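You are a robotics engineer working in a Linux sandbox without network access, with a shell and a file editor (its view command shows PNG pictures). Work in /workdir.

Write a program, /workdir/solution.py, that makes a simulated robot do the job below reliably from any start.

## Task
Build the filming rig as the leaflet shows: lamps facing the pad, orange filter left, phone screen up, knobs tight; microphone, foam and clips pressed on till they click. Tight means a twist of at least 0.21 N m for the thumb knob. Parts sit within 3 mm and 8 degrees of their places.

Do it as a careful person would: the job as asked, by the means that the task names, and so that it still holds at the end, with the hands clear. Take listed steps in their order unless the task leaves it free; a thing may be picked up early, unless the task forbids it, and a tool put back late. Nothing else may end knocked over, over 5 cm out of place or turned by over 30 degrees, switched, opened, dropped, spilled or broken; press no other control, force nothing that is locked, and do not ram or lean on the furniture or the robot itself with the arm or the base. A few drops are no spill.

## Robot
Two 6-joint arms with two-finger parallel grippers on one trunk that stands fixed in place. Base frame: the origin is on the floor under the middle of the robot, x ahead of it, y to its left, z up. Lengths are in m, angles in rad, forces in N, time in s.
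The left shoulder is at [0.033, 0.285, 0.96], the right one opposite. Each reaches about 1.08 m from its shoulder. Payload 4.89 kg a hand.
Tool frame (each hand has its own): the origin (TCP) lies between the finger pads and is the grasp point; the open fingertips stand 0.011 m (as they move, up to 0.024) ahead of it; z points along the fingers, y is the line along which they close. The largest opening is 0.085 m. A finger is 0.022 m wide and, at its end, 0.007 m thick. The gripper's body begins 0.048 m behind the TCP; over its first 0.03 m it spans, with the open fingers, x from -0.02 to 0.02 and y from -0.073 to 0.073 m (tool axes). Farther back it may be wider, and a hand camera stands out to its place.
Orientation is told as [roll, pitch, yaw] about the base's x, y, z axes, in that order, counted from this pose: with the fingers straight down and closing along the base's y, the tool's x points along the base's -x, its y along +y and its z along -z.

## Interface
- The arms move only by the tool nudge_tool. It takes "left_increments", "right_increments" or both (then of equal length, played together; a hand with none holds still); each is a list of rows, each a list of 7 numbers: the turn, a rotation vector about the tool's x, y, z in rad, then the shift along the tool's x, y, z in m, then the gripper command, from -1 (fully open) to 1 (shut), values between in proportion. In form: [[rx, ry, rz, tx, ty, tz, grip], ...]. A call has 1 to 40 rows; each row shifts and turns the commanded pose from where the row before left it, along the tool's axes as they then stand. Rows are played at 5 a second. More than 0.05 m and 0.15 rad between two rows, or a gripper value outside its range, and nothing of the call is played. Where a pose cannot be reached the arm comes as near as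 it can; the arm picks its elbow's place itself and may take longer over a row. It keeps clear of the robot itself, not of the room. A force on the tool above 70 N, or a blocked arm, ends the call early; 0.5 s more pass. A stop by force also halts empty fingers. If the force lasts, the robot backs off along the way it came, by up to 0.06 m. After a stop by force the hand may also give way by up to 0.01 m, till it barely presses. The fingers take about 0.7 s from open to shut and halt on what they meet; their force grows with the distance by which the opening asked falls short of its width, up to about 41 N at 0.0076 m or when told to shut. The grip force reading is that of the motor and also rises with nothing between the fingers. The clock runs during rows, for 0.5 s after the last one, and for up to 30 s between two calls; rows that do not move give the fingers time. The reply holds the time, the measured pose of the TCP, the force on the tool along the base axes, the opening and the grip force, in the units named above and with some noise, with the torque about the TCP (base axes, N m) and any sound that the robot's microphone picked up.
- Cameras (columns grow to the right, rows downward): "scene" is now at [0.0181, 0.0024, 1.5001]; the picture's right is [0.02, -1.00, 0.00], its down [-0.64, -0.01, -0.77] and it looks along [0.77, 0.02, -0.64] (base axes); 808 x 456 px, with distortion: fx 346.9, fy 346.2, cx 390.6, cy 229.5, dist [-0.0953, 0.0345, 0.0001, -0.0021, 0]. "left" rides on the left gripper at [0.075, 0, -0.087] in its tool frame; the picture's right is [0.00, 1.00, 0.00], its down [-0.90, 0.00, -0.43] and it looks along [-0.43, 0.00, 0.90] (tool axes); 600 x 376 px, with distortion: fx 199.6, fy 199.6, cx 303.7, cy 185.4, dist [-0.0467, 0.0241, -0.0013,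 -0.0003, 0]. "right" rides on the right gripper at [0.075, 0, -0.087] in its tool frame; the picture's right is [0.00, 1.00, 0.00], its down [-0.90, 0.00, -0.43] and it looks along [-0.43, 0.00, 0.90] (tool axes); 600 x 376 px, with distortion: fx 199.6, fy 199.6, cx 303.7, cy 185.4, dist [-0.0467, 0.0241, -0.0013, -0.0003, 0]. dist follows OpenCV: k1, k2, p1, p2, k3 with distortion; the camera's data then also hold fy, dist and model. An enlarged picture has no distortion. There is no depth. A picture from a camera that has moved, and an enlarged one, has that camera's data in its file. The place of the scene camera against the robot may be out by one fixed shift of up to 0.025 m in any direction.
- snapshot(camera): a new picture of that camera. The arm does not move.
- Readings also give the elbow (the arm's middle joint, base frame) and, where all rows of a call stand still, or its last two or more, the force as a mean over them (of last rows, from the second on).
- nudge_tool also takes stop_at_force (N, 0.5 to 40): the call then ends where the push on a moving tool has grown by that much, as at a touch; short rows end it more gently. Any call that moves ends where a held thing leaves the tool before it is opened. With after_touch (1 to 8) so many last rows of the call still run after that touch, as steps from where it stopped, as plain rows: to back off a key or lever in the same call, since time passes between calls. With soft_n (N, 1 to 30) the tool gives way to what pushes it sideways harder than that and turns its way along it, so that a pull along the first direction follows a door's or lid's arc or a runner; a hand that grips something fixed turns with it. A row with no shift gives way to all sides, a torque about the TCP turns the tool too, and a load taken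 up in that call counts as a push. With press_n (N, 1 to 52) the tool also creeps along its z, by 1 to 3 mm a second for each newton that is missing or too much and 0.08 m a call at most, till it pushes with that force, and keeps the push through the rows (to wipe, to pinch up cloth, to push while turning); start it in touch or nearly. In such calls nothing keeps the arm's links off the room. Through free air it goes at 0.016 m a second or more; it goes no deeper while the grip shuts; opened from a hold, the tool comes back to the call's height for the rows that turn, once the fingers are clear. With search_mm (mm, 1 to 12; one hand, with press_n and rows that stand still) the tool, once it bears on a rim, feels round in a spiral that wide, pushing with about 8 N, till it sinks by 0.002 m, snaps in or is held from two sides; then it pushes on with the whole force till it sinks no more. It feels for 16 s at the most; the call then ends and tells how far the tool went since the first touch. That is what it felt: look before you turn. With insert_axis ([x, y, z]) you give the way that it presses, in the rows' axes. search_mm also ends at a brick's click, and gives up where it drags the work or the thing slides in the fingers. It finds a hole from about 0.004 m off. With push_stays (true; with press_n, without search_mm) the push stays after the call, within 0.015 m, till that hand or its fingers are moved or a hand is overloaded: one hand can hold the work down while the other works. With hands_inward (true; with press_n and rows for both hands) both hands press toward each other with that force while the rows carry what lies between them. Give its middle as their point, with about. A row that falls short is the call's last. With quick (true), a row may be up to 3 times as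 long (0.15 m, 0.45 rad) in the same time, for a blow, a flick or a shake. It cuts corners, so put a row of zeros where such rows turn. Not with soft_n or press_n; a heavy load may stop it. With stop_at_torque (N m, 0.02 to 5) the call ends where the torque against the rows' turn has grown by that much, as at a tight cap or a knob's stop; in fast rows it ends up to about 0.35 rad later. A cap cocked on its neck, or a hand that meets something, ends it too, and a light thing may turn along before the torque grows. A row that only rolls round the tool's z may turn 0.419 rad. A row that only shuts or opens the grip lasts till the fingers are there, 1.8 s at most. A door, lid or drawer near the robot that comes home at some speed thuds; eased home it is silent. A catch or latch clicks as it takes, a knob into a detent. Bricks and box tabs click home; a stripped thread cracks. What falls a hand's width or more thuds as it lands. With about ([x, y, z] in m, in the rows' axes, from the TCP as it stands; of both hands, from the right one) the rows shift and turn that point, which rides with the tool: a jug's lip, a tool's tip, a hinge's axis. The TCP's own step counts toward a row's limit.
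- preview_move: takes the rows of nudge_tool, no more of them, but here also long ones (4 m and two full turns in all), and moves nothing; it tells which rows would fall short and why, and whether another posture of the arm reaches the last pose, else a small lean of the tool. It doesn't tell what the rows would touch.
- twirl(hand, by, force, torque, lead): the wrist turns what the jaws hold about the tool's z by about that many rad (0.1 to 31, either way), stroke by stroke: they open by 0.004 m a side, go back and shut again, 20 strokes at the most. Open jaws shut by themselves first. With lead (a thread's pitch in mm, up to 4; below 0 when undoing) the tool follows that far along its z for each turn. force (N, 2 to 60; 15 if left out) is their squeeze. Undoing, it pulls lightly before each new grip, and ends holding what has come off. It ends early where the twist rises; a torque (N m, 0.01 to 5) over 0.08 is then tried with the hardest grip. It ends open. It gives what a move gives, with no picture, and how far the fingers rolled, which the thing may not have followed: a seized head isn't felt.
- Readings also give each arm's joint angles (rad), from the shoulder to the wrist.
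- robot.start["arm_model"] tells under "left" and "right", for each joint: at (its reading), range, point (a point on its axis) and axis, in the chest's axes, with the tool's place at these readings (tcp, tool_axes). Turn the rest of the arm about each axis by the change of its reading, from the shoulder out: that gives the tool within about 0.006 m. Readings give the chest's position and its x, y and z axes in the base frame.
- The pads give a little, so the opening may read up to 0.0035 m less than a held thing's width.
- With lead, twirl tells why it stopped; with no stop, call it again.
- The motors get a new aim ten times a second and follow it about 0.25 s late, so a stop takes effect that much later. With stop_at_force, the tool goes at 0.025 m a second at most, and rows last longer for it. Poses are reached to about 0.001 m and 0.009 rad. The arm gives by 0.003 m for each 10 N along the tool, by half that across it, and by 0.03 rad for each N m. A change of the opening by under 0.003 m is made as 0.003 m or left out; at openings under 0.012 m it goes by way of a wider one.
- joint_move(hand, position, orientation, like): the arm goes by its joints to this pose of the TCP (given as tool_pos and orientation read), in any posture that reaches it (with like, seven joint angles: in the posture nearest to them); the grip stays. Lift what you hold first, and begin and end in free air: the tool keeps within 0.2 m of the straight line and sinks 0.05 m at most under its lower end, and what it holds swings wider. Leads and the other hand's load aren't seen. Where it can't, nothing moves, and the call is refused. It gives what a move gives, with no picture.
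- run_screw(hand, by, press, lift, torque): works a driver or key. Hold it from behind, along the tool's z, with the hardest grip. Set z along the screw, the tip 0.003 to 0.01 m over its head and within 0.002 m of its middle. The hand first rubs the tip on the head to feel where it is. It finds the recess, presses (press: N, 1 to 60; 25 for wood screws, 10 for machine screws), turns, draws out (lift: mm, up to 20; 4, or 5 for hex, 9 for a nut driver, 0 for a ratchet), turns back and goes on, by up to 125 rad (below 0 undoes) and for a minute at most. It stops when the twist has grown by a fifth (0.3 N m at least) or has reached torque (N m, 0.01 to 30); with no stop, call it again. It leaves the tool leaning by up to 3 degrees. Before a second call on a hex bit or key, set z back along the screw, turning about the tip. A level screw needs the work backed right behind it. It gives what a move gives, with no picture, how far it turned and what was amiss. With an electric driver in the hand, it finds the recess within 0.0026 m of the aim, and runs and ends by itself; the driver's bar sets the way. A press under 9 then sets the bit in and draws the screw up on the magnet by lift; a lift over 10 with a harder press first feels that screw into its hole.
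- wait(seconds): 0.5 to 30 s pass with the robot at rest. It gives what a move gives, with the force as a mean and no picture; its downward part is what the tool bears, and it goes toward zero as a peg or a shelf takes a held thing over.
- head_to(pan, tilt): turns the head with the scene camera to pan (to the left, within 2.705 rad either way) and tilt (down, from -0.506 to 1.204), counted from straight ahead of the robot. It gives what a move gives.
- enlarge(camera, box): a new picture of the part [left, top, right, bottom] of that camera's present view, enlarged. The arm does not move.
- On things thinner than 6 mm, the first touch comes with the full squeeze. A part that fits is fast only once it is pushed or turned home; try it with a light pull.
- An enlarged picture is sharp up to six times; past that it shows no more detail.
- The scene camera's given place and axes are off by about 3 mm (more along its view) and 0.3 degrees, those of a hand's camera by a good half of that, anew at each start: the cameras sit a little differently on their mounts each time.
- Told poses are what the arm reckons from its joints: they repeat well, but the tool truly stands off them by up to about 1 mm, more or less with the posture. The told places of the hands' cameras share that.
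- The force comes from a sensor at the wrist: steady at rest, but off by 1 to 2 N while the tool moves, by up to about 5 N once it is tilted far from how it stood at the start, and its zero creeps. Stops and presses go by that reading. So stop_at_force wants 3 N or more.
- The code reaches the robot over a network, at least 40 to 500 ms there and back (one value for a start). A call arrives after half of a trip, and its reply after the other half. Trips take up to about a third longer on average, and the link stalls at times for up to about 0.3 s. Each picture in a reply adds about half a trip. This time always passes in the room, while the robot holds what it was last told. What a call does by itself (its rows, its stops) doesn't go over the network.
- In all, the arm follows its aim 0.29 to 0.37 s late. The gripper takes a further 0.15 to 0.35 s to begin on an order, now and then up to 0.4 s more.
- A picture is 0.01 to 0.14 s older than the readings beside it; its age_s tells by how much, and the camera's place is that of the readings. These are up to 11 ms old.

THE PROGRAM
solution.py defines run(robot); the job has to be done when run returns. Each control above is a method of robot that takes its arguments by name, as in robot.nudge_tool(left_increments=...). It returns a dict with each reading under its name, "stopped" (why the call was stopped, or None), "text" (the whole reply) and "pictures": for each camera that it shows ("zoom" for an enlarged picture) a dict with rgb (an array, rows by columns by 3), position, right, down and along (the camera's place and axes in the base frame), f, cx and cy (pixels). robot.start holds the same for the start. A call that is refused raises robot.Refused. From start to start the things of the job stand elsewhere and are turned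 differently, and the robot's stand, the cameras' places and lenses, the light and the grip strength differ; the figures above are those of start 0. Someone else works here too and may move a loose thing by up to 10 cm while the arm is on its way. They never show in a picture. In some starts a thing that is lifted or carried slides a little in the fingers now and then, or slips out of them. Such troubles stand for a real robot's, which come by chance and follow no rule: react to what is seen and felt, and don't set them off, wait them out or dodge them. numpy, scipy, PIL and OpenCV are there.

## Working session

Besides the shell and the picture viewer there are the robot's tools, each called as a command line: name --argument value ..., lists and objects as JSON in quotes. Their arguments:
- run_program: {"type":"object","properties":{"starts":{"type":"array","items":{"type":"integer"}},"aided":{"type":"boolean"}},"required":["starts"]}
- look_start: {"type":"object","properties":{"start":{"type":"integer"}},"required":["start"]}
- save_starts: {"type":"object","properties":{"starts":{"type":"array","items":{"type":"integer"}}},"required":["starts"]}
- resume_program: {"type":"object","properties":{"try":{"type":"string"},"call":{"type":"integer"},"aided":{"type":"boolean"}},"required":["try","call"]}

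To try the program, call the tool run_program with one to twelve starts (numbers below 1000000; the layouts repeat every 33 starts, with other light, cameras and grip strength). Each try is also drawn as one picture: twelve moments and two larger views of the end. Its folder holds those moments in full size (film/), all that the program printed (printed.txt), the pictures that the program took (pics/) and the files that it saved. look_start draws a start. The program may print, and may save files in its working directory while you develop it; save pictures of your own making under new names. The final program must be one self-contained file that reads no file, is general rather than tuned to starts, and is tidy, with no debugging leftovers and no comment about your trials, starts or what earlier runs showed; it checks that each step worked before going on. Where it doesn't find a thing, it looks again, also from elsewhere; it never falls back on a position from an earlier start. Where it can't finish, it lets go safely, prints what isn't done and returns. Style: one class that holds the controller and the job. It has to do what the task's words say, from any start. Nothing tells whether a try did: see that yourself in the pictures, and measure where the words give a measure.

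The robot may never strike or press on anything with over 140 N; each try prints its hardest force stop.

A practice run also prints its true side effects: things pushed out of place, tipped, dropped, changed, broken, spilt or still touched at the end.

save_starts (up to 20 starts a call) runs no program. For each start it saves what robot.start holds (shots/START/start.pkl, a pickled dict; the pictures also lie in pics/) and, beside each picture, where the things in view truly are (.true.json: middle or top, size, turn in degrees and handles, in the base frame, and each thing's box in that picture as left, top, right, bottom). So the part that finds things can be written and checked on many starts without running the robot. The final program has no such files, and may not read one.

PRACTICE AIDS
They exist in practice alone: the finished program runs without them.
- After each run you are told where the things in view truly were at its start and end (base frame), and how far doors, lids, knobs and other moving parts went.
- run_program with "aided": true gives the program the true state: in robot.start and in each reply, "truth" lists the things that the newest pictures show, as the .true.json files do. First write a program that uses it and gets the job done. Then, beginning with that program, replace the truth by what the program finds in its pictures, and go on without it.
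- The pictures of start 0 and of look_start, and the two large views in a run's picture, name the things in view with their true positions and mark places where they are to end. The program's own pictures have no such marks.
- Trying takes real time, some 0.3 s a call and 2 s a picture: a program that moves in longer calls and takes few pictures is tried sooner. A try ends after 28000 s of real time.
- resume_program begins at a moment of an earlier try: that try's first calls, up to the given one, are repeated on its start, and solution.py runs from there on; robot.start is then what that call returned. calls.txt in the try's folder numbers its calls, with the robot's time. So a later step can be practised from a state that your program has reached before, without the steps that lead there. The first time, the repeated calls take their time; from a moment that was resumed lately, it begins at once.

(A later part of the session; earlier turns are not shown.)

run_program --starts '[244,245,246,247,248,249,250,251,252,253,254,255]'

```text
start 244: the program ran to its end; ended at 1812 s after 798 calls; force stops 0; side effects: none; picture: runs/046_start244/film.png
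truly, at the start (base frame, m): rig base middle [0.787, -0.035, 0.76], turned -156.0 degrees; linen stage pad middle [0.881, 0.271, 0.754], turned -89.0 degrees; shoe lamp middle [0.663, 0.213, 0.772], turned 48.0 degrees; lamp battery middle [0.904, 0.133, 0.767], turned -130.0 degrees; orange lamp filter middle [0.758, 0.257, 0.774], turned -91.0 degrees; rig upright middle [0.911, 0.169, 0.834], turned -91.0 degrees; shoe lamp middle [0.674, -0.216, 0.772], turned -49.0 degrees; lamp battery middle [0.881, -0.308, 0.767], turned -103.0 degrees; blue lamp filter middle [0.747, -0.315, 0.774], turned -94.0 degrees; rig upright middle [0.907, -0.24, 0.834], turned -94.0 degrees; phone bridge middle [0.709, 0.386, 0.754], turned 36.0 degrees; phone middle [0.725, -0.419, 0.76], turned -4.0 degrees; microphone middle [0.885, -0.429, 0.792], turned -94.0 degrees; foam windshield middle [0.872, -0.473, 0.765], turned 7.0 degrees; thumb knob middle [0.763, 0.198, 0.757], turned -1.0 degrees; phone clip middle [0.831, 0.175, 0.757], turned -1.0 degrees
truly, at the end (base frame, m): rig base middle [0.787, -0.035, 0.76], turned -156.0 degrees; linen stage pad middle [0.783, -0.025, 0.756], turned 25.0 degrees; shoe lamp middle [0.844, 0.046, 0.774], turned -155.0 degrees; lamp battery middle [0.849, 0.048, 0.794], turned -155.0 degrees; orange lamp filter middle [0.833, 0.041, 0.788], turned 24.0 degrees; rig upright middle [0.7, -0.107, 0.836], turned 23.0 degrees; shoe lamp middle [0.689, -0.025, 0.774], turned 25.0 degrees; lamp battery middle [0.684, -0.027, 0.794], turned -155.0 degrees; blue lamp filter middle [0.7, -0.019, 0.788], turned -155.0 degrees; rig upright middle [0.9, -0.016, 0.836], turned -157.0 degrees; phone bridge middle [0.8, -0.062, 0.906], turned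 24.0 degrees; phone middle [0.8, -0.062, 0.912], turned 24.0 degrees; microphone middle [0.764, -0.116, 0.794], turned 115.0 degrees; foam windshield middle [0.764, -0.116, 0.837], turned -148.0 degrees; thumb knob middle [0.9, -0.016, 0.917], turned -95.0 degrees; phone clip middle [0.763, -0.078, 0.913], turned 24.0 degrees
The rig is built.

start 245: the program ran to its end; ended at 2130 s after 874 calls; force stops 0; side effects: none; picture: runs/046_start245/film.png
truly, at the start (base frame, m): rig base middle [0.846, 0.062, 0.76], turned -89.0 degrees; linen stage pad middle [0.93, 0.359, 0.754], turned -89.0 degrees; shoe lamp middle [0.736, 0.289, 0.772], turned -99.0 degrees; lamp battery middle [0.658, 0.35, 0.745], turned 128.0 degrees; orange lamp filter middle [0.806, 0.345, 0.774], turned -91.0 degrees; rig upright middle [0.959, 0.257, 0.834], turned -91.0 degrees; shoe lamp middle [0.679, -0.202, 0.772], turned 115.0 degrees; lamp battery middle [0.897, -0.416, 0.745], turned 75.0 degrees; blue lamp filter middle [0.795, -0.23, 0.774], turned -90.0 degrees; rig upright middle [0.95, -0.145, 0.834], turned -90.0 degrees; phone bridge middle [0.876, 0.438, 0.761], turned 4.0 degrees; phone middle [0.78, -0.335, 0.76], turned 0.0 degrees; microphone middle [0.94, -0.335, 0.792], turned -90.0 degrees; foam windshield middle [0.943, -0.189, 0.765], turned -173.0 degrees; thumb knob middle [0.874, 0.272, 0.757], turned 71.0 degrees; phone clip middle [0.667, 0.256, 0.748], turned -10.0 degrees
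truly, at the end (base frame, m): rig base middle [0.846, 0.062, 0.76], turned -89.0 degrees; linen stage pad middle [0.836, 0.062, 0.756], turned -89.0 degrees; shoe lamp middle [0.795, 0.147, 0.774], turned -89.0 degrees; lamp battery middle [0.795, 0.153, 0.794], turned 91.0 degrees; orange lamp filter middle [0.796, 0.135, 0.788], turned 91.0 degrees; rig upright middle [0.874, 0.173, 0.836], turned -91.0 degrees; shoe lamp middle [0.797, -0.023, 0.774], turned 91.0 degrees; lamp battery middle [0.798, -0.029, 0.794], turned -89.0 degrees; blue lamp filter middle [0.797, -0.012, 0.788], turned -89.0 degrees; rig upright middle [0.877, -0.047, 0.836], turned -91.0 degrees; phone bridge middle [0.877, 0.062, 0.906], turned 91.0 degrees; phone middle [0.877, 0.062, 0.912], turned 91.0 degrees; microphone middle [0.911, 0.008, 0.794], turned -78.0 degrees; foam windshield middle [0.911, 0.008, 0.837], turned 140.0 degrees; thumb knob middle [0.874, 0.172, 0.917], turned 141.0 degrees; phone clip middle [0.877, 0.022, 0.913], turned 91.0 degrees
The rig is built.

start 246: the program ran to its end; ended at 1894 s after 837 calls; force stops 0; side effects: none; picture: runs/046_start246/film.png
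truly, at the start (base frame, m): rig base middle [0.798, 0.137, 0.76], turned 175.0 degrees; linen stage pad middle [0.862, 0.456, 0.754], turned -84.0 degrees; shoe lamp middle [0.648, 0.325, 0.772], turned 147.0 degrees; lamp battery middle [0.635, 0.435, 0.767], turned 135.0 degrees; orange lamp filter middle [0.74, 0.431, 0.774], turned -86.0 degrees; rig upright middle [0.9, 0.356, 0.834], turned -86.0 degrees; shoe lamp middle [0.67, -0.128, 0.772], turned 121.0 degrees; lamp battery middle [0.76, -0.096, 0.767], turned -83.0 degrees; blue lamp filter middle [0.76, -0.141, 0.774], turned -87.0 degrees; rig upright middle [0.91, -0.047, 0.834], turned -87.0 degrees; phone bridge middle [0.705, 0.538, 0.754], turned -173.0 degrees; phone middle [0.751, -0.246, 0.76], turned 3.0 degrees; microphone middle [0.911, -0.237, 0.792], turned -87.0 degrees; foam windshield middle [0.676, -0.057, 0.765], turned 135.0 degrees; thumb knob middle [0.734, 0.342, 0.757], turned 34.0 degrees; phone clip middle [0.807, 0.331, 0.753], turned -18.0 degrees
truly, at the end (base frame, m): rig base middle [0.798, 0.137, 0.76], turned 175.0 degrees; linen stage pad middle [0.798, 0.147, 0.756], turned -5.0 degrees; shoe lamp middle [0.717, 0.194, 0.774], turned -5.0 degrees; lamp battery middle [0.711, 0.194, 0.794], turned -6.0 degrees; orange lamp filter middle [0.874, 0.18, 0.788], turned 175.0 degrees; rig upright middle [0.905, 0.097, 0.836], turned -7.0 degrees; shoe lamp middle [0.886, 0.179, 0.774], turned 175.0 degrees; lamp battery middle [0.893, 0.178, 0.794], turned -5.0 degrees; blue lamp filter middle [0.728, 0.193, 0.788], turned 175.0 degrees; rig upright middle [0.685, 0.116, 0.836], turned -6.0 degrees; phone bridge middle [0.795, 0.107, 0.906], turned 175.0 degrees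; phone middle [0.795, 0.107, 0.912], turned -5.0 degrees; microphone middle [0.737, 0.078, 0.794], turned 73.0 degrees; foam windshield middle [0.737, 0.078, 0.837], turned -48.0 degrees; thumb knob middle [0.685, 0.116, 0.917], turned 71.0 degrees; phone clip middle [0.835, 0.103, 0.913], turned 175.0 degrees
The rig is built.

start 247: the program ran to its end; ended at 1803 s after 743 calls; force stops 0; side effects: none; picture: runs/046_start247/film.png
truly, at the start (base frame, m): rig base middle [0.765, 0.008, 0.76], turned -85.0 degrees; linen stage pad middle [0.872, 0.321, 0.754], turned -91.0 degrees; shoe lamp middle [0.624, 0.204, 0.773], turned 61.0 degrees; lamp battery middle [0.865, 0.245, 0.767], turned 145.0 degrees; orange lamp filter middle [0.748, 0.31, 0.774], turned -93.0 degrees; rig upright middle [0.899, 0.218, 0.834], turned -93.0 degrees; shoe lamp middle [0.693, -0.194, 0.772], turned -169.0 degrees; lamp battery middle [0.853, -0.239, 0.767], turned 32.0 degrees; blue lamp filter middle [0.745, -0.28, 0.774], turned -90.0 degrees; rig upright middle [0.9, -0.195, 0.834], turned -90.0 degrees; phone bridge middle [0.721, 0.371, 0.754], turned 180.0 degrees; phone middle [0.73, -0.385, 0.76], turned 0.0 degrees; microphone middle [0.89, -0.385, 0.792], turned -90.0 degrees; foam windshield middle [0.727, -0.318, 0.765], turned -49.0 degrees; thumb knob middle [0.717, 0.239, 0.757], turned 0.0 degrees; phone clip middle [0.8, 0.217, 0.757], turned 6.0 degrees
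truly, at the end (base frame, m): rig base middle [0.765, 0.008, 0.76], turned -85.0 degrees; linen stage pad middle [0.755, 0.007, 0.756], turned 95.0 degrees; shoe lamp middle [0.708, 0.088, 0.774], turned -85.0 degrees; lamp battery middle [0.708, 0.094, 0.794], turned -85.0 degrees; orange lamp filter middle [0.709, 0.076, 0.788], turned 95.0 degrees; rig upright middle [0.785, 0.12, 0.836], turned -177.0 degrees; shoe lamp middle [0.723, -0.081, 0.774], turned 95.0 degrees; lamp battery middle [0.723, -0.087, 0.794], turned 95.0 degrees; blue lamp filter middle [0.721, -0.069, 0.788], turned -85.0 degrees; rig upright middle [0.805, -0.099, 0.836], turned -86.0 degrees; phone bridge middle [0.795, 0.01, 0.906], turned 95.0 degrees; phone middle [0.796, 0.01, 0.912], turned 95.0 degrees; microphone middle [0.834, -0.041, 0.794], turned -159.0 degrees; foam windshield middle [0.834, -0.041, 0.837], turned -117.0 degrees; thumb knob middle [0.785, 0.12, 0.917], turned 113.0 degrees; phone clip middle [0.792, 0.05, 0.913], turned 95.0 degrees
The rig is built.

start 248: the program ran to its end; ended at 1802 s after 749 calls; force stops 0; side effects: none; picture: runs/046_start248/film.png
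truly, at the start (base frame, m): rig base middle [0.81, 0.06, 0.76], turned -90.0 degrees; linen stage pad middle [0.891, 0.379, 0.754], turned -91.0 degrees; shoe lamp middle [0.668, 0.332, 0.772], turned 90.0 degrees; lamp battery middle [0.64, 0.223, 0.759], turned 6.0 degrees; orange lamp filter middle [0.767, 0.369, 0.774], turned -93.0 degrees; rig upright middle [0.917, 0.276, 0.834], turned -93.0 degrees; shoe lamp middle [0.665, -0.208, 0.772], turned -7.0 degrees; lamp battery middle [0.726, -0.423, 0.745], turned -29.0 degrees; blue lamp filter middle [0.745, -0.23, 0.774], turned -90.0 degrees; rig upright middle [0.9, -0.145, 0.834], turned -90.0 degrees; phone bridge middle [0.74, 0.503, 0.754], turned -141.0 degrees; phone middle [0.73, -0.335, 0.76], turned 0.0 degrees; microphone middle [0.89, -0.335, 0.792], turned -90.0 degrees; foam windshield middle [0.638, -0.268, 0.765], turned 109.0 degrees; thumb knob middle [0.741, 0.258, 0.757], turned -159.0 degrees; phone clip middle [0.926, 0.224, 0.748], turned 98.0 degrees
truly, at the end (base frame, m): rig base middle [0.81, 0.06, 0.76], turned -90.0 degrees; linen stage pad middle [0.8, 0.06, 0.756], turned -90.0 degrees; shoe lamp middle [0.76, 0.145, 0.774], turned -90.0 degrees; lamp battery middle [0.761, 0.152, 0.794], turned 90.0 degrees; orange lamp filter middle [0.76, 0.134, 0.788], turned 90.0 degrees; rig upright middle [0.84, 0.17, 0.836], turned 179.0 degrees; shoe lamp middle [0.76, -0.025, 0.774], turned 89.0 degrees; lamp battery middle [0.76, -0.032, 0.794], turned 89.0 degrees; blue lamp filter middle [0.76, -0.014, 0.788], turned -91.0 degrees; rig upright middle [0.84, -0.05, 0.836], turned -1.0 degrees; phone bridge middle [0.841, 0.06, 0.906], turned 90.0 degrees; phone middle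 [0.841, 0.06, 0.912], turned 90.0 degrees; microphone middle [0.874, 0.005, 0.794], turned 131.0 degrees; foam windshield middle [0.874, 0.005, 0.837], turned 68.0 degrees; thumb knob middle [0.841, 0.17, 0.917], turned 45.0 degrees; phone clip middle [0.841, 0.1, 0.913], turned -90.0 degrees
The rig is built.

start 249: the program ran to its end; ended at 1900 s after 826 calls; force stops 0; side effects: none; picture: runs/046_start249/film.png
truly, at the start (base frame, m): rig base middle [0.815, 0.182, 0.76], turned 171.0 degrees; linen stage pad middle [0.942, 0.441, 0.754], turned 95.0 degrees; shoe lamp middle [0.703, 0.34, 0.772], turned 104.0 degrees; lamp battery middle [0.928, 0.286, 0.753], turned 168.0 degrees; orange lamp filter middle [0.795, 0.45, 0.774], turned -90.0 degrees; rig upright middle [0.95, 0.365, 0.834], turned -90.0 degrees; shoe lamp middle [0.703, -0.064, 0.772], turned -163.0 degrees; lamp battery middle [0.915, -0.28, 0.767], turned -33.0 degrees; blue lamp filter middle [0.801, -0.142, 0.774], turned -86.0 degrees; rig upright middle [0.949, -0.045, 0.834], turned -86.0 degrees; phone bridge middle [0.9, 0.577, 0.761], turned -175.0 degrees; phone middle [0.794, -0.248, 0.76], turned 4.0 degrees; microphone middle [0.954, -0.235, 0.792], turned -86.0 degrees; foam windshield middle [0.723, -0.151, 0.765], turned 77.0 degrees; thumb knob middle [0.805, 0.344, 0.757], turned 169.0 degrees; phone clip middle [0.718, 0.489, 0.757], turned -89.0 degrees
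truly, at the end (base frame, m): rig base middle [0.815, 0.182, 0.76], turned 171.0 degrees; linen stage pad middle [0.817, 0.192, 0.756], turned 171.0 degrees; shoe lamp middle [0.739, 0.244, 0.774], turned -9.0 degrees; lamp battery middle [0.913, 0.217, 0.794], turned -9.0 degrees; orange lamp filter middle [0.895, 0.22, 0.788], turned 171.0 degrees; rig upright middle [0.919, 0.136, 0.836], turned -100.0 degrees; shoe lamp middle [0.907, 0.218, 0.774], turned 171.0 degrees; lamp battery middle [0.733, 0.245, 0.794], turned -8.0 degrees; blue lamp filter middle [0.751, 0.242, 0.788], turned 171.0 degrees; rig upright middle [0.702, 0.169, 0.836], turned -10.0 degrees; phone bridge middle [0.811, 0.153, 0.906], turned 171.0 degrees; phone middle [0.81, 0.153, 0.912], turned -9.0 degrees; microphone middle [0.751, 0.127, 0.794], turned -69.0 degrees; foam windshield middle [0.751, 0.127, 0.837], turned 95.0 degrees; thumb knob middle [0.702, 0.169, 0.917], turned 179.0 degrees; phone clip middle [0.85, 0.147, 0.913], turned 171.0 degrees
The rig is built.

start 250: the program ran to its end; ended at 2103 s after 844 calls; force stops 0; side effects: none; picture: runs/046_start250/film.png
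truly, at the start (base frame, m): rig base middle [0.81, 0.16, 0.76], turned -90.0 degrees; linen stage pad middle [0.917, 0.565, 0.754], turned 10.0 degrees; shoe lamp middle [0.67, 0.37, 0.772], turned -96.0 degrees; lamp battery middle [0.627, 0.412, 0.767], turned -79.0 degrees; orange lamp filter middle [0.745, 0.45, 0.774], turned -90.0 degrees; rig upright middle [0.9, 0.365, 0.834], turned -90.0 degrees; shoe lamp middle [0.681, 0.052, 0.76], turned -9.0 degrees; lamp battery middle [0.903, -0.313, 0.745], turned 40.0 degrees; blue lamp filter middle [0.745, -0.13, 0.774], turned -90.0 degrees; rig upright middle [0.9, -0.045, 0.834], turned -90.0 degrees; phone bridge middle [0.71, 0.564, 0.754], turned -24.0 degrees; phone middle [0.73, -0.235, 0.76], turned 0.0 degrees; microphone middle [0.89, -0.235, 0.792], turned -90.0 degrees; foam windshield middle [0.728, -0.159, 0.765], turned 0.0 degrees; thumb knob middle [0.75, 0.37, 0.757], turned -90.0 degrees; phone clip middle [0.84, 0.347, 0.753], turned -164.0 degrees
truly, at the end (base frame, m): rig base middle [0.81, 0.16, 0.76], turned -90.0 degrees; linen stage pad middle [0.8, 0.16, 0.756], turned 90.0 degrees; shoe lamp middle [0.76, 0.075, 0.774], turned 90.0 degrees; lamp battery middle [0.761, 0.251, 0.794], turned -90.0 degrees; orange lamp filter middle [0.76, 0.232, 0.788], turned 90.0 degrees; rig upright middle [0.84, 0.27, 0.836], turned 178.0 degrees; shoe lamp middle [0.76, 0.245, 0.774], turned -90.0 degrees; lamp battery middle [0.761, 0.069, 0.794], turned -90.0 degrees; blue lamp filter middle [0.761, 0.087, 0.788], turned -90.0 degrees; rig upright middle [0.84, 0.05, 0.836], turned -91.0 degrees; phone bridge middle [0.84, 0.159, 0.906], turned 90.0 degrees; phone middle [0.84,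 0.159, 0.912], turned -90.0 degrees; microphone middle [0.874, 0.105, 0.794], turned 48.0 degrees; foam windshield middle [0.874, 0.105, 0.837], turned -34.0 degrees; thumb knob middle [0.84, 0.27, 0.917], turned 68.0 degrees; phone clip middle [0.84, 0.199, 0.913], turned -90.0 degrees
The rig is built.

start 251: the program ran to its end; ended at 2028 s after 755 calls; force stops 0; side effects: none; picture: runs/046_start251/film.png
truly, at the start (base frame, m): rig base middle [0.81, 0.06, 0.76], turned -90.0 degrees; linen stage pad middle [0.88, 0.359, 0.754], turned -92.0 degrees; shoe lamp middle [0.638, 0.326, 0.772], turned -160.0 degrees; lamp battery middle [0.664, 0.476, 0.767], turned -24.0 degrees; orange lamp filter middle [0.757, 0.351, 0.774], turned -94.0 degrees; rig upright middle [0.905, 0.255, 0.834], turned -94.0 degrees; shoe lamp middle [0.687, -0.208, 0.772], turned -147.0 degrees; lamp battery middle [0.776, -0.195, 0.767], turned -23.0 degrees; blue lamp filter middle [0.745, -0.23, 0.774], turned -90.0 degrees; rig upright middle [0.9, -0.145, 0.834], turned -90.0 degrees; phone bridge middle [0.85, 0.459, 0.754], turned -14.0 degrees; phone middle [0.73, -0.335, 0.76], turned 0.0 degrees; microphone middle [0.89, -0.335, 0.792], turned -90.0 degrees; foam windshield middle [0.89, -0.416, 0.755], turned -9.0 degrees; thumb knob middle [0.732, 0.277, 0.757], turned 139.0 degrees; phone clip middle [0.649, 0.232, 0.753], turned -43.0 degrees
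truly, at the end (base frame, m): rig base middle [0.81, 0.06, 0.76], turned -90.0 degrees; linen stage pad middle [0.8, 0.06, 0.756], turned -90.0 degrees; shoe lamp middle [0.76, 0.145, 0.774], turned -90.0 degrees; lamp battery middle [0.761, 0.151, 0.794], turned 90.0 degrees; orange lamp filter middle [0.761, 0.133, 0.788], turned 90.0 degrees; rig upright middle [0.84, 0.17, 0.836], turned -92.0 degrees; shoe lamp middle [0.76, -0.025, 0.774], turned 90.0 degrees; lamp battery middle [0.761, -0.031, 0.794], turned -90.0 degrees; blue lamp filter middle [0.76, -0.014, 0.788], turned -90.0 degrees; rig upright middle [0.84, -0.051, 0.836], turned -1.0 degrees; phone bridge middle [0.839, 0.06, 0.906], turned 90.0 degrees; phone middle [0.839, 0.06, 0.912], turned -90.0 degrees; microphone middle [0.874, 0.005, 0.794], turned -175.0 degrees; foam windshield middle [0.874, 0.005, 0.837], turned 91.0 degrees; thumb knob middle [0.84, 0.17, 0.917], turned 101.0 degrees; phone clip middle [0.839, 0.1, 0.913], turned 90.0 degrees
The rig is built.

start 252: the program ran to its end; ended at 2092 s after 812 calls; force stops 0; side effects: none; picture: runs/046_start252/film.png
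truly, at the start (base frame, m): rig base middle [0.763, -0.043, 0.76], turned -14.0 degrees; linen stage pad middle [0.894, 0.243, 0.754], turned 84.0 degrees; shoe lamp middle [0.616, 0.13, 0.764], turned 83.0 degrees; lamp battery middle [0.838, 0.156, 0.767], turned -177.0 degrees; orange lamp filter middle [0.756, 0.248, 0.774], turned -92.0 degrees; rig upright middle [0.908, 0.158, 0.834], turned -92.0 degrees; shoe lamp middle [0.644, -0.236, 0.772], turned 13.0 degrees; lamp battery middle [0.761, -0.167, 0.745], turned -177.0 degrees; blue lamp filter middle [0.745, -0.33, 0.774], turned -90.0 degrees; rig upright middle [0.9, -0.245, 0.834], turned -90.0 degrees; phone bridge middle [0.795, 0.361, 0.764], turned -2.0 degrees; phone middle [0.73, -0.435, 0.76], turned 0.0 degrees; microphone middle [0.89, -0.435, 0.792], turned -90.0 degrees; foam windshield middle [0.83, -0.455, 0.765], turned 119.0 degrees; thumb knob middle [0.691, 0.162, 0.757], turned -80.0 degrees; phone clip middle [0.65, 0.296, 0.753], turned 109.0 degrees
truly, at the end (base frame, m): rig base middle [0.763, -0.043, 0.76], turned -14.0 degrees; linen stage pad middle [0.761, -0.053, 0.756], turned -14.0 degrees; shoe lamp middle [0.669, -0.071, 0.774], turned -14.0 degrees; lamp battery middle [0.663, -0.07, 0.794], turned 166.0 degrees; orange lamp filter middle [0.68, -0.073, 0.788], turned 166.0 degrees; rig upright middle [0.877, -0.041, 0.836], turned -16.0 degrees; shoe lamp middle [0.834, -0.112, 0.774], turned 166.0 degrees; lamp battery middle [0.84, -0.113, 0.794], turned 166.0 degrees; blue lamp filter middle [0.823, -0.109, 0.788], turned -14.0 degrees; rig upright middle [0.664, 0.013, 0.836], turned -106.0 degrees; phone bridge middle [0.77, -0.014, 0.906], turned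 -14.0 degrees; phone middle [0.77, -0.014, 0.912], turned 166.0 degrees; microphone middle [0.832, 0.005, 0.794], turned -103.0 degrees; foam windshield middle [0.832, 0.005, 0.837], turned 93.0 degrees; thumb knob middle [0.664, 0.013, 0.917], turned 138.0 degrees; phone clip middle [0.731, -0.004, 0.913], turned -14.0 degrees
The rig is built.

start 253: the program ran to its end; ended at 1957 s after 814 calls; force stops 0; side effects: none; picture: runs/046_start253/film.png
truly, at the start (base frame, m): rig base middle [0.774, -0.044, 0.76], turned -90.0 degrees; linen stage pad middle [0.868, 0.267, 0.754], turned -88.0 degrees; shoe lamp middle [0.667, 0.15, 0.772], turned -59.0 degrees; lamp battery middle [0.626, 0.245, 0.767], turned -75.0 degrees; orange lamp filter middle [0.745, 0.25, 0.774], turned -90.0 degrees; rig upright middle [0.9, 0.165, 0.834], turned -90.0 degrees; shoe lamp middle [0.642, -0.256, 0.772], turned -1.0 degrees; lamp battery middle [0.818, -0.516, 0.745], turned 10.0 degrees; blue lamp filter middle [0.745, -0.33, 0.774], turned -90.0 degrees; rig upright middle [0.9, -0.245, 0.834], turned -90.0 degrees; phone bridge middle [0.901, 0.371, 0.754], turned -156.0 degrees; phone middle [0.73, -0.435, 0.76], turned 0.0 degrees; microphone middle [0.89, -0.435, 0.792], turned -90.0 degrees; foam windshield middle [0.891, -0.499, 0.761], turned -36.0 degrees; thumb knob middle [0.742, 0.189, 0.757], turned 81.0 degrees; phone clip middle [0.63, 0.315, 0.753], turned -58.0 degrees
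truly, at the end (base frame, m): rig base middle [0.774, -0.044, 0.76], turned -90.0 degrees; linen stage pad middle [0.763, -0.044, 0.756], turned 90.0 degrees; shoe lamp middle [0.724, 0.041, 0.774], turned -90.0 degrees; lamp battery middle [0.725, 0.047, 0.794], turned 90.0 degrees; orange lamp filter middle [0.724, 0.029, 0.788], turned 90.0 degrees; rig upright middle [0.804, 0.066, 0.836], turned -92.0 degrees; shoe lamp middle [0.724, -0.129, 0.774], turned 90.0 degrees; lamp battery middle [0.724, -0.135, 0.794], turned -90.0 degrees; blue lamp filter middle [0.724, -0.117, 0.788], turned -90.0 degrees; rig upright middle [0.803, -0.155, 0.836], turned -91.0 degrees; phone bridge middle [0.804, -0.045, 0.906], turned 90.0 degrees; phone middle [0.803, -0.045, 0.912], turned -90.0 degrees; microphone middle [0.837, -0.1, 0.794], turned -141.0 degrees; foam windshield middle [0.837, -0.1, 0.837], turned -111.0 degrees; thumb knob middle [0.804, 0.066, 0.917], turned -130.0 degrees; phone clip middle [0.803, -0.005, 0.913], turned 90.0 degrees
The rig is built.

start 254: the program ran to its end; ended at 1931 s after 807 calls; force stops 0; side effects: none; picture: runs/046_start254/film.png
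truly, at the start (base frame, m): rig base middle [0.796, 0.061, 0.76], turned -2.0 degrees; linen stage pad middle [0.868, 0.367, 0.754], turned -88.0 degrees; shoe lamp middle [0.685, 0.304, 0.772], turned 126.0 degrees; lamp battery middle [0.685, 0.216, 0.759], turned -84.0 degrees; orange lamp filter middle [0.745, 0.35, 0.774], turned -90.0 degrees; rig upright middle [0.9, 0.265, 0.834], turned -90.0 degrees; shoe lamp middle [0.678, -0.059, 0.76], turned -22.0 degrees; lamp battery middle [0.631, -0.304, 0.767], turned 76.0 degrees; blue lamp filter middle [0.745, -0.23, 0.774], turned -90.0 degrees; rig upright middle [0.9, -0.145, 0.834], turned -90.0 degrees; phone bridge middle [0.78, 0.464, 0.764], turned 0.0 degrees; phone middle [0.73, -0.335, 0.76], turned 0.0 degrees; microphone middle [0.89, -0.335, 0.792], turned -90.0 degrees; foam windshield middle [0.826, -0.068, 0.755], turned -15.0 degrees; thumb knob middle [0.769, 0.251, 0.757], turned 80.0 degrees; phone clip middle [0.852, 0.253, 0.753], turned -174.0 degrees
truly, at the end (base frame, m): rig base middle [0.796, 0.061, 0.76], turned -2.0 degrees; linen stage pad middle [0.795, 0.051, 0.756], turned 178.0 degrees; shoe lamp middle [0.879, 0.009, 0.774], turned 178.0 degrees; lamp battery middle [0.886, 0.009, 0.794], turned 179.0 degrees; orange lamp filter middle [0.721, 0.014, 0.788], turned 178.0 degrees; rig upright middle [0.907, 0.088, 0.836], turned -3.0 degrees; shoe lamp middle [0.71, 0.014, 0.774], turned -2.0 degrees; lamp battery middle [0.703, 0.014, 0.794], turned -1.0 degrees; blue lamp filter middle [0.868, 0.009, 0.788], turned -2.0 degrees; rig upright middle [0.686, 0.095, 0.836], turned -3.0 degrees; phone bridge middle [0.797, 0.092, 0.906], turned -2.0 degrees; phone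 middle [0.796, 0.093, 0.912], turned -2.0 degrees; microphone middle [0.853, 0.124, 0.794], turned 28.0 degrees; foam windshield middle [0.853, 0.124, 0.837], turned 142.0 degrees; thumb knob middle [0.686, 0.095, 0.917], turned 130.0 degrees; phone clip middle [0.837, 0.091, 0.913], turned 180.0 degrees
The rig is built.

start 255: the program ran to its end; ended at 1929 s after 744 calls; force stops 0; side effects: none; picture: runs/046_start255/film.png
truly, at the start (base frame, m): rig base middle [0.788, 0.095, 0.76], turned 14.0 degrees; linen stage pad middle [0.868, 0.417, 0.754], turned -88.0 degrees; shoe lamp middle [0.649, 0.306, 0.772], turned 108.0 degrees; lamp battery middle [0.718, 0.345, 0.767], turned -20.0 degrees; orange lamp filter middle [0.745, 0.4, 0.774], turned -90.0 degrees; rig upright middle [0.9, 0.315, 0.834], turned -90.0 degrees; shoe lamp middle [0.66, -0.137, 0.772], turned -92.0 degrees; lamp battery middle [0.63, -0.321, 0.767], turned 100.0 degrees; blue lamp filter middle [0.745, -0.182, 0.774], turned -93.0 degrees; rig upright middle [0.904, -0.105, 0.834], turned -93.0 degrees; phone bridge middle [0.819, 0.532, 0.761], turned -3.0 degrees; phone middle [0.724, -0.286, 0.76], turned -3.0 degrees; microphone middle [0.884, -0.294, 0.792], turned -93.0 degrees; foam windshield middle [0.771, -0.091, 0.765], turned 167.0 degrees; thumb knob middle [0.746, 0.29, 0.757], turned 145.0 degrees; phone clip middle [0.824, 0.266, 0.753], turned 67.0 degrees
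truly, at the end (base frame, m): rig base middle [0.788, 0.095, 0.76], turned 14.0 degrees; linen stage pad middle [0.79, 0.085, 0.756], turned -166.0 degrees; shoe lamp middle [0.883, 0.068, 0.774], turned -166.0 degrees; lamp battery middle [0.889, 0.07, 0.794], turned -166.0 degrees; orange lamp filter middle [0.729, 0.03, 0.788], turned -166.0 degrees; rig upright middle [0.887, 0.152, 0.836], turned -77.0 degrees; shoe lamp middle [0.718, 0.026, 0.774], turned 14.0 degrees; lamp battery middle [0.712, 0.025, 0.794], turned 15.0 degrees; blue lamp filter middle [0.871, 0.065, 0.788], turned 14.0 degrees; rig upright middle [0.674, 0.097, 0.836], turned -167.0 degrees; phone bridge middle [0.78, 0.124, 0.906], turned 14.0 degrees; phone middle [0.78, 0.124, 0.912], turned 14.0 degrees; microphone middle [0.825, 0.171, 0.794], turned -155.0 degrees; foam windshield middle [0.825, 0.171, 0.837], turned 102.0 degrees; thumb knob middle [0.887, 0.152, 0.917], turned 7.0 degrees; phone clip middle [0.819, 0.134, 0.913], turned -166.0 degrees
The rig is built.
```

```bash
cd /workdir && export OMP_NUM_THREADS=1 PYTHONPATH=.:$PYTHONPATH && python tmp/verify.py 046 244,0.787,-0.035,-156 245,0.846,0.062,-89 246,0.798,0.137,175 247,0.765,0.008,-85 248,0.81,0.06,-90 249,0.815,0.182,171 250,0.81,0.16,-90 251,0.81,0.06,-90 252,0.763,-0.043,-14 253,0.774,-0.044,-90 254,0.796,0.061,-2 255,0.788,0.095,14; cat plain.py | head -30; tail -3 runs/046_start245/printed.txt | cut -c1-300; head -3 runs/046_start245/calls.txt; ls runs/046_start245/pics | head -5; cat runs/046_start245/pics/$(ls runs/046_start245/pics | grep json | sed -n 5p)
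```

```text
244 [794, 796] left knob 0.93 [-0.4  0.0  0.0] | right knob 0.97 [-0.5  0.7  0.0] | left clip 0.87 [-0.4  0.5  2.4] | right clip 1.00 [-1.0  0.1  0.1]
245 [863, 865] left knob 0.91 [ 0.3 -0.2 -1.1] | right knob 1.00 [-0.2 -0.6 -0.2] | left clip 0.87 [ 0.4  0.2 -0.7] | right clip 0.97 [ 0.3  0.2 -0.9]
246 [827, 829] left knob 0.93 [ 0.1  0.0 -0.7] | right knob 0.96 [-0.3  0.6 -0.2] | left clip 0.93 [-0.1  0.2  0.2] | right clip 0.99 [-0.1 -0.7  0.2]
247 [732, 734] left knob 0.97 [-0.3  0.1  5.9] | right knob 0.90 [-0.5 -0.9  2.2] | left clip 0.84 [ 1.0 -0.3  2.1] | right clip 0.88 [ 0.7 -0.3  2.5]
248 [739, 741] left knob 0.93 [ 1.3 -0.2  0.0] | right knob 0.95 [-0.7 -0.5  0.2] | left clip 0.85 [ 1.0 -0.1  1.6] | right clip 0.88 [ 0.3  0.3  1.5]
249 [815, 817] left knob 0.91 [ 0.1 -0.1 -0.6] | right knob 0.97 [-0.8  0.7 -0.5] | left clip 0.95 [-0.1 -0.2  0.1] | right clip 1.00 [-0.1 -0.5  0.2]
250 [834, 836] left knob 0.92 [-0.5  0.1  0.2] | right knob 0.96 [-0.2 -0.2  2.0] | left clip 0.86 [ 0.2 -0.3  1.6] | right clip 0.97 [ 0.2 -0.3  1.0]
251 [745, 747] left knob 0.87 [-0.7 -0.4 -0.1] | right knob 0.86 [ 0.8 -0.9 -0.5] | left clip 0.88 [-0.5 -0.9  0.0] | right clip 0.82 [-0.2 -0.6  0.6]
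252 [808, 810] left knob 0.94 [ 0.4 -0.1  0.2] | right knob 0.96 [ 0.2 -0.6  0.1] | left clip 0.96 [-0.3  0.1  0.5] | right clip 0.99 [-0.6  0.3  1.1]
253 [803, 805] left knob 0.91 [-0.8  0.7  0.2] | right knob 0.98 [ 0.3 -0.2  2.9] | left clip 0.98 [-0.1  0.1  0.3] | right clip 0.80 [ 0.3  0.1  1.0]
254 [797, 799] left knob 0.97 [-0.7 -0.2 -0.6] | right knob 0.96 [ 0.5 -0.1 -0.7] | left clip 0.99 [-0.1  0.6 -0.0] | right clip 0.87 [ 0.1  0.4  0.1]
255 [734, 736] left knob 0.97 [ 0.0  0.1 -0.6] | right knob 0.93 [-0.1 -0.1 -0.4] | left clip 0.96 [ 0.2  0.1  0.1] | right clip 0.92 [-0.2 -0.1  1.5]
"""views of a try without dev logs"""
from dev import *
class Plain:
    def __init__(s,run):
        s.d=f'/workdir/runs/{run}/'
        fs=sorted(glob.glob(s.d+'pics/*zoom.png'),key=lambda f:int(f.split('/')[-1].split('_')[0]))
        cs=[int(l.split()[0]) for l in open(s.d+'calls.txt') if 'enlarge' in l]
        s.files=dict(zip(cs,fs)); s.models=fixture_shapes(); s.shapes=part_shapes()
        s.told=pose((0.075,0,-0.087),Rotation.from_matrix(np.array([[0,1,0],[-.903,0,-.4296],[-.4296,0,.903]]).T).as_matrix()); s.mount={}
    def pic(s,c):
        p=json.load(open(s.files[c][:-3]+'json')); p['rgb']=cv2.imread(s.files[c])[...,::-1].copy(); return p
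    def calibrate(s,hand,c):
        p=s.pic(c); v=make_view(p,told_pose(p)); tool=told_pose(p)@inv(s.told)
        T,sup=refine(s.models['fingertips'],tool,[v],[.0025]*3+[.004]*3); s.mount[hand]=inv(T)@v.pose; return sup
    def view(s,hand,c,gap=None,load=None):
        p=s.pic(c); tool=told_pose(p)@inv(s.told); bl=[]
        if gap is not None: bl=[(s.models["finger"], tool @ pose((0, side * gap / 2, tip_reach(gap)), rot(Z * np.pi * (side < 0)))) for side in (-1, 1)] + [(s.models["palm"], tool)]
        if load: bl.append((load[0],tool@load[1]))
        v=make_view(p,tool@s.mount[hand],bl); v.tool=tool; return v
The rig is built.
1 12.7 s nudge_tool
2 15.2 s nudge_tool
3 15.4 s enlarge
000_left.json
000_left.png
000_right.json
000_right.png
000_scene.json
{"position": [0.6603, -0.441, 1.1401], "right": [-0.0032, 1.0, 0.0028], "down": [0.9495, 0.0022, 0.3139], "along": [0.3139, 0.0036, -0.9495], "f": 498.3, "cx": 299.6, "cy": 355.5, "age_s": 0.031}
```

View /workdir/tmp/m.png

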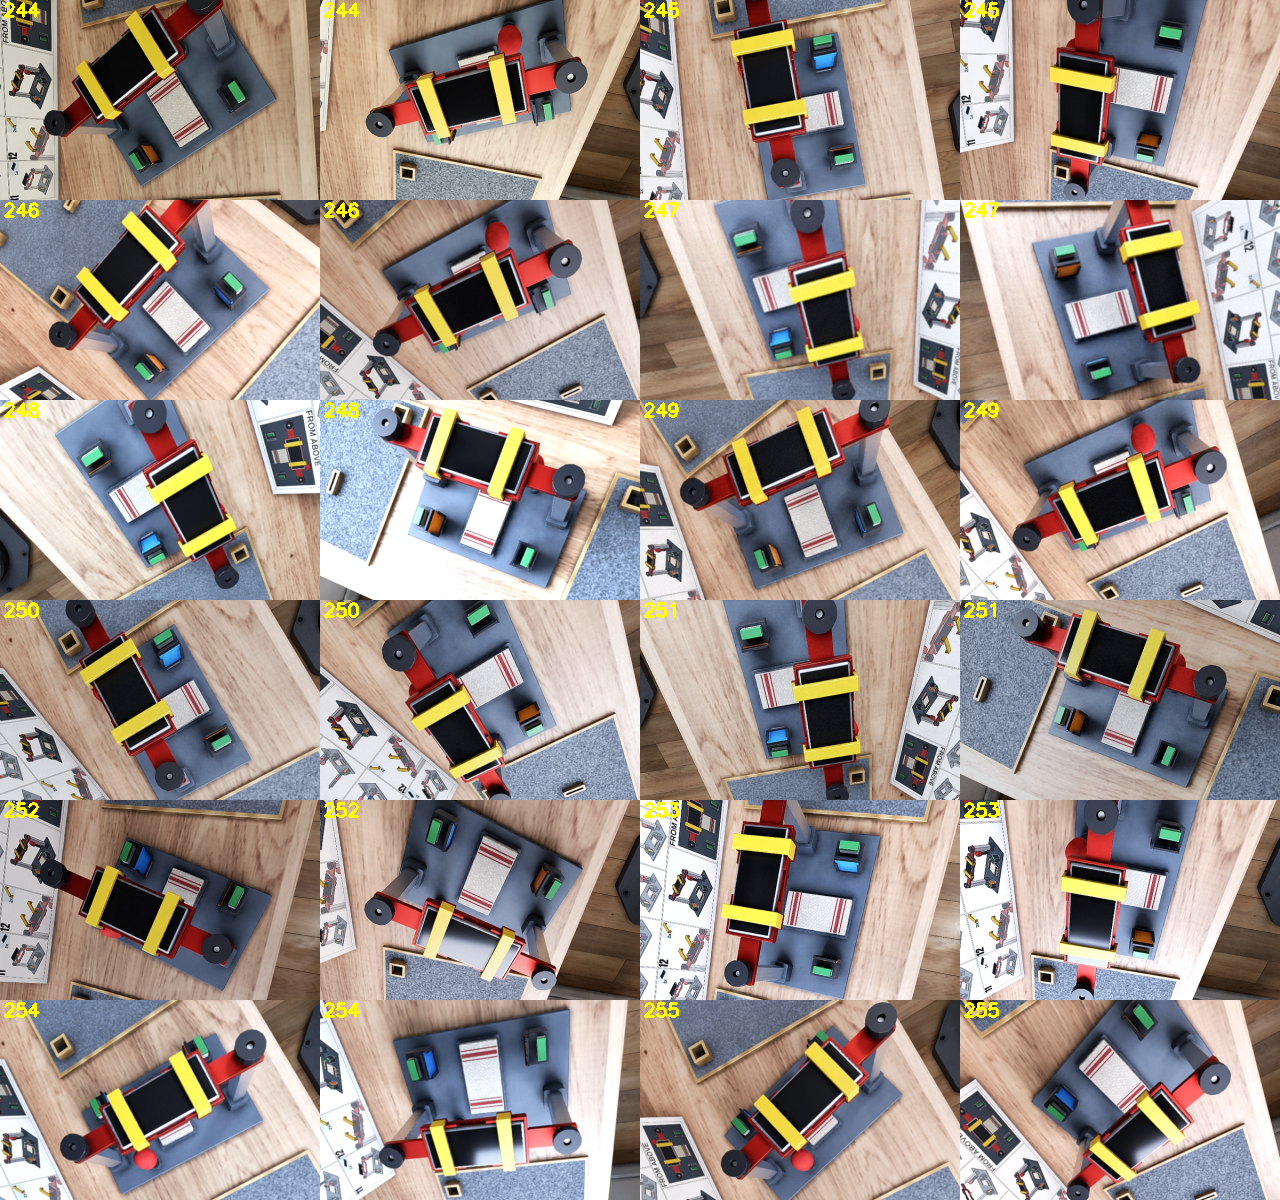

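```bash
cd /workdir && cmp solution.py tmp/final_044.py && echo same && python -m py_compile solution.py && wc -l solution.py && grep -nE "open\(|pickle|truth|np\.load|imread|json" solution.py | head; grep -nE "^class |^def |^import |^from " solution.py; ls; ls -d */ | head -50
```

```text
same
2239 solution.py
8:from itertools import islice, product
9:from types import SimpleNamespace as Record
11:import cv2
12:import numpy as np
13:from scipy.spatial import ConvexHull, cKDTree
14:from scipy.spatial.transform import Rotation
25:def rot(vector):
29:def rotvec(matrix):
33:def pose(position=(0, 0, 0), turn=None):
41:def inv(T):
49:def place(T, points):
57:def shifted(T, offset):
63:def unit(v):
67:def angle(a, b):
71:def turn_onto(a, b):
81:def box(xs, ys, zs, tone, radius=0.0, pillow=False):
97:def lathe(profile, tone, at=(0, 0)):
103:def panel(xs, ys, zs, normal, tone):
112:def disc(radius, z, normal, tone, at=(0, 0)):
117:def both(width):
121:def span(a, b):
125:def depths(shape, points):
130:def hidden(shape, points, eye, shrink=0.25 * MM):
140:def along_edge(a, b, pitch):
145:def make_shape(solids, marks=(), pitch=2.0):
195:def blunted(shape):
204:def part_shapes():
265:def fixture_shapes():
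291:def project(view, points):
298:def in_frame(view, pixels, border=2):
304:def unblocked(view, points, others):
319:def visible_edges(shape, T, view, others=(), most=None):
333:def edge_profiles(shape, T, view, reach, others):
362:def moved_by(T, move, pivot):
367:def vote(profiles, pivot, spread):
383:def refine(shape, T, views, sigma, others=(), axes=np.eye(3), pivot=None):
412:def insight(shape, T, view, others, pivot):
423:def tone_maps(level):
453:def grain_map(level):
462:def make_view(picture, camera, blockers=()):
474:def copies(views):
479:def cover(view, solids, T):
496:def joints_of(hand, T):
515:def arm_at(hand, q):
543:def reach_room(hand, T):
550:def tip_reach(opening):
555:def hand_balls(opening):
576:def line(A, B, step=0.02):
583:def path(stops, step):
588:def swing(hand, A, B):
600:def raised(hand, T, height):
607:def gap_to(shape, T, points, radii, far=0.05):
623:def aspect(shape, sight):
640:def evidence(shape, poses, views, samples=250):
678:def sampled(views, maps, points):
690:def likely_spots(views, tone, size, area, count):
704:def wood_border(views, poses, wood, other):
711:def tray_pose(views, middle):
724:def leaflet_pose(views, middle):
732:def relief(things):
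745:def resting(shape, turns, spots, ground):
758:def ways_to_lie(ups, turns, step):
764:def scatter(shape, poses, steps):
771:def distinct(shape, poses, scores, count, apart=None):
781:def climb(shape, poses, views, lean, grounds):
800:def worth(shape, poses, views, samples=250):
806:def showing(views, shape, T):
812:def laid_flat(shape, T, ups):
822:def best_fit(shape, guesses, views, ups, lean, grounds):
835:def merit(shape, T, views, support):
841:def search(kind, views, spots, steps=5):
850:def rummage(kind, views, spots, spreads, ground):
862:def wander(shape, T, views, frame, spread):
874:def all_ups(kind):
888:def like_turns(turns):
892:def make_grips(shape, axis, width, centres, turns):
921:def part_kinds():
968:def leaflet_steps():
998:def leeway(thing):
1003:def part_balls(shape, hold):
1009:def ease(hand, kind, T, ways):
1020:def tipped(shape, T, turn):
1026:def upper_end(kind, T):
1031:def headroom(kind, T):
1042:def lower_tip(tools, opening):
1047:def cheapest(costs, extra, goals):
1073:class RigBuilder:
2238:def run(robot):
__pycache__
base0.py
build.py
caltest.py
data
dbg.py
dev.py
devsolution.py
ed.py
findtest.py
lg.sh
load.py
logs
measure.py
mont.py
padfit.py
pics
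plain.py
plantest.py
runs
shots
showfit.py
sm.py
solution.py
src
src_bak_017
src_bak_019
src_bak_020
src_bak_021
src_bak_022
src_bak_024
src_bak_026
src_bak_027
src_bak_029
src_bak_031
src_bak_036
src_bak_038
src_bak_040
src_bak_044
start0
tmp
tones.py
tri.py
util.py
zooms.py
__pycache__/
data/
logs/
pics/
runs/
shots/
src/
src_bak_017/
src_bak_019/
src_bak_020/
src_bak_021/
src_bak_022/
src_bak_024/
src_bak_026/
src_bak_027/
src_bak_029/
src_bak_031/
src_bak_036/
src_bak_038/
src_bak_040/
src_bak_044/
start0/
tmp/
```

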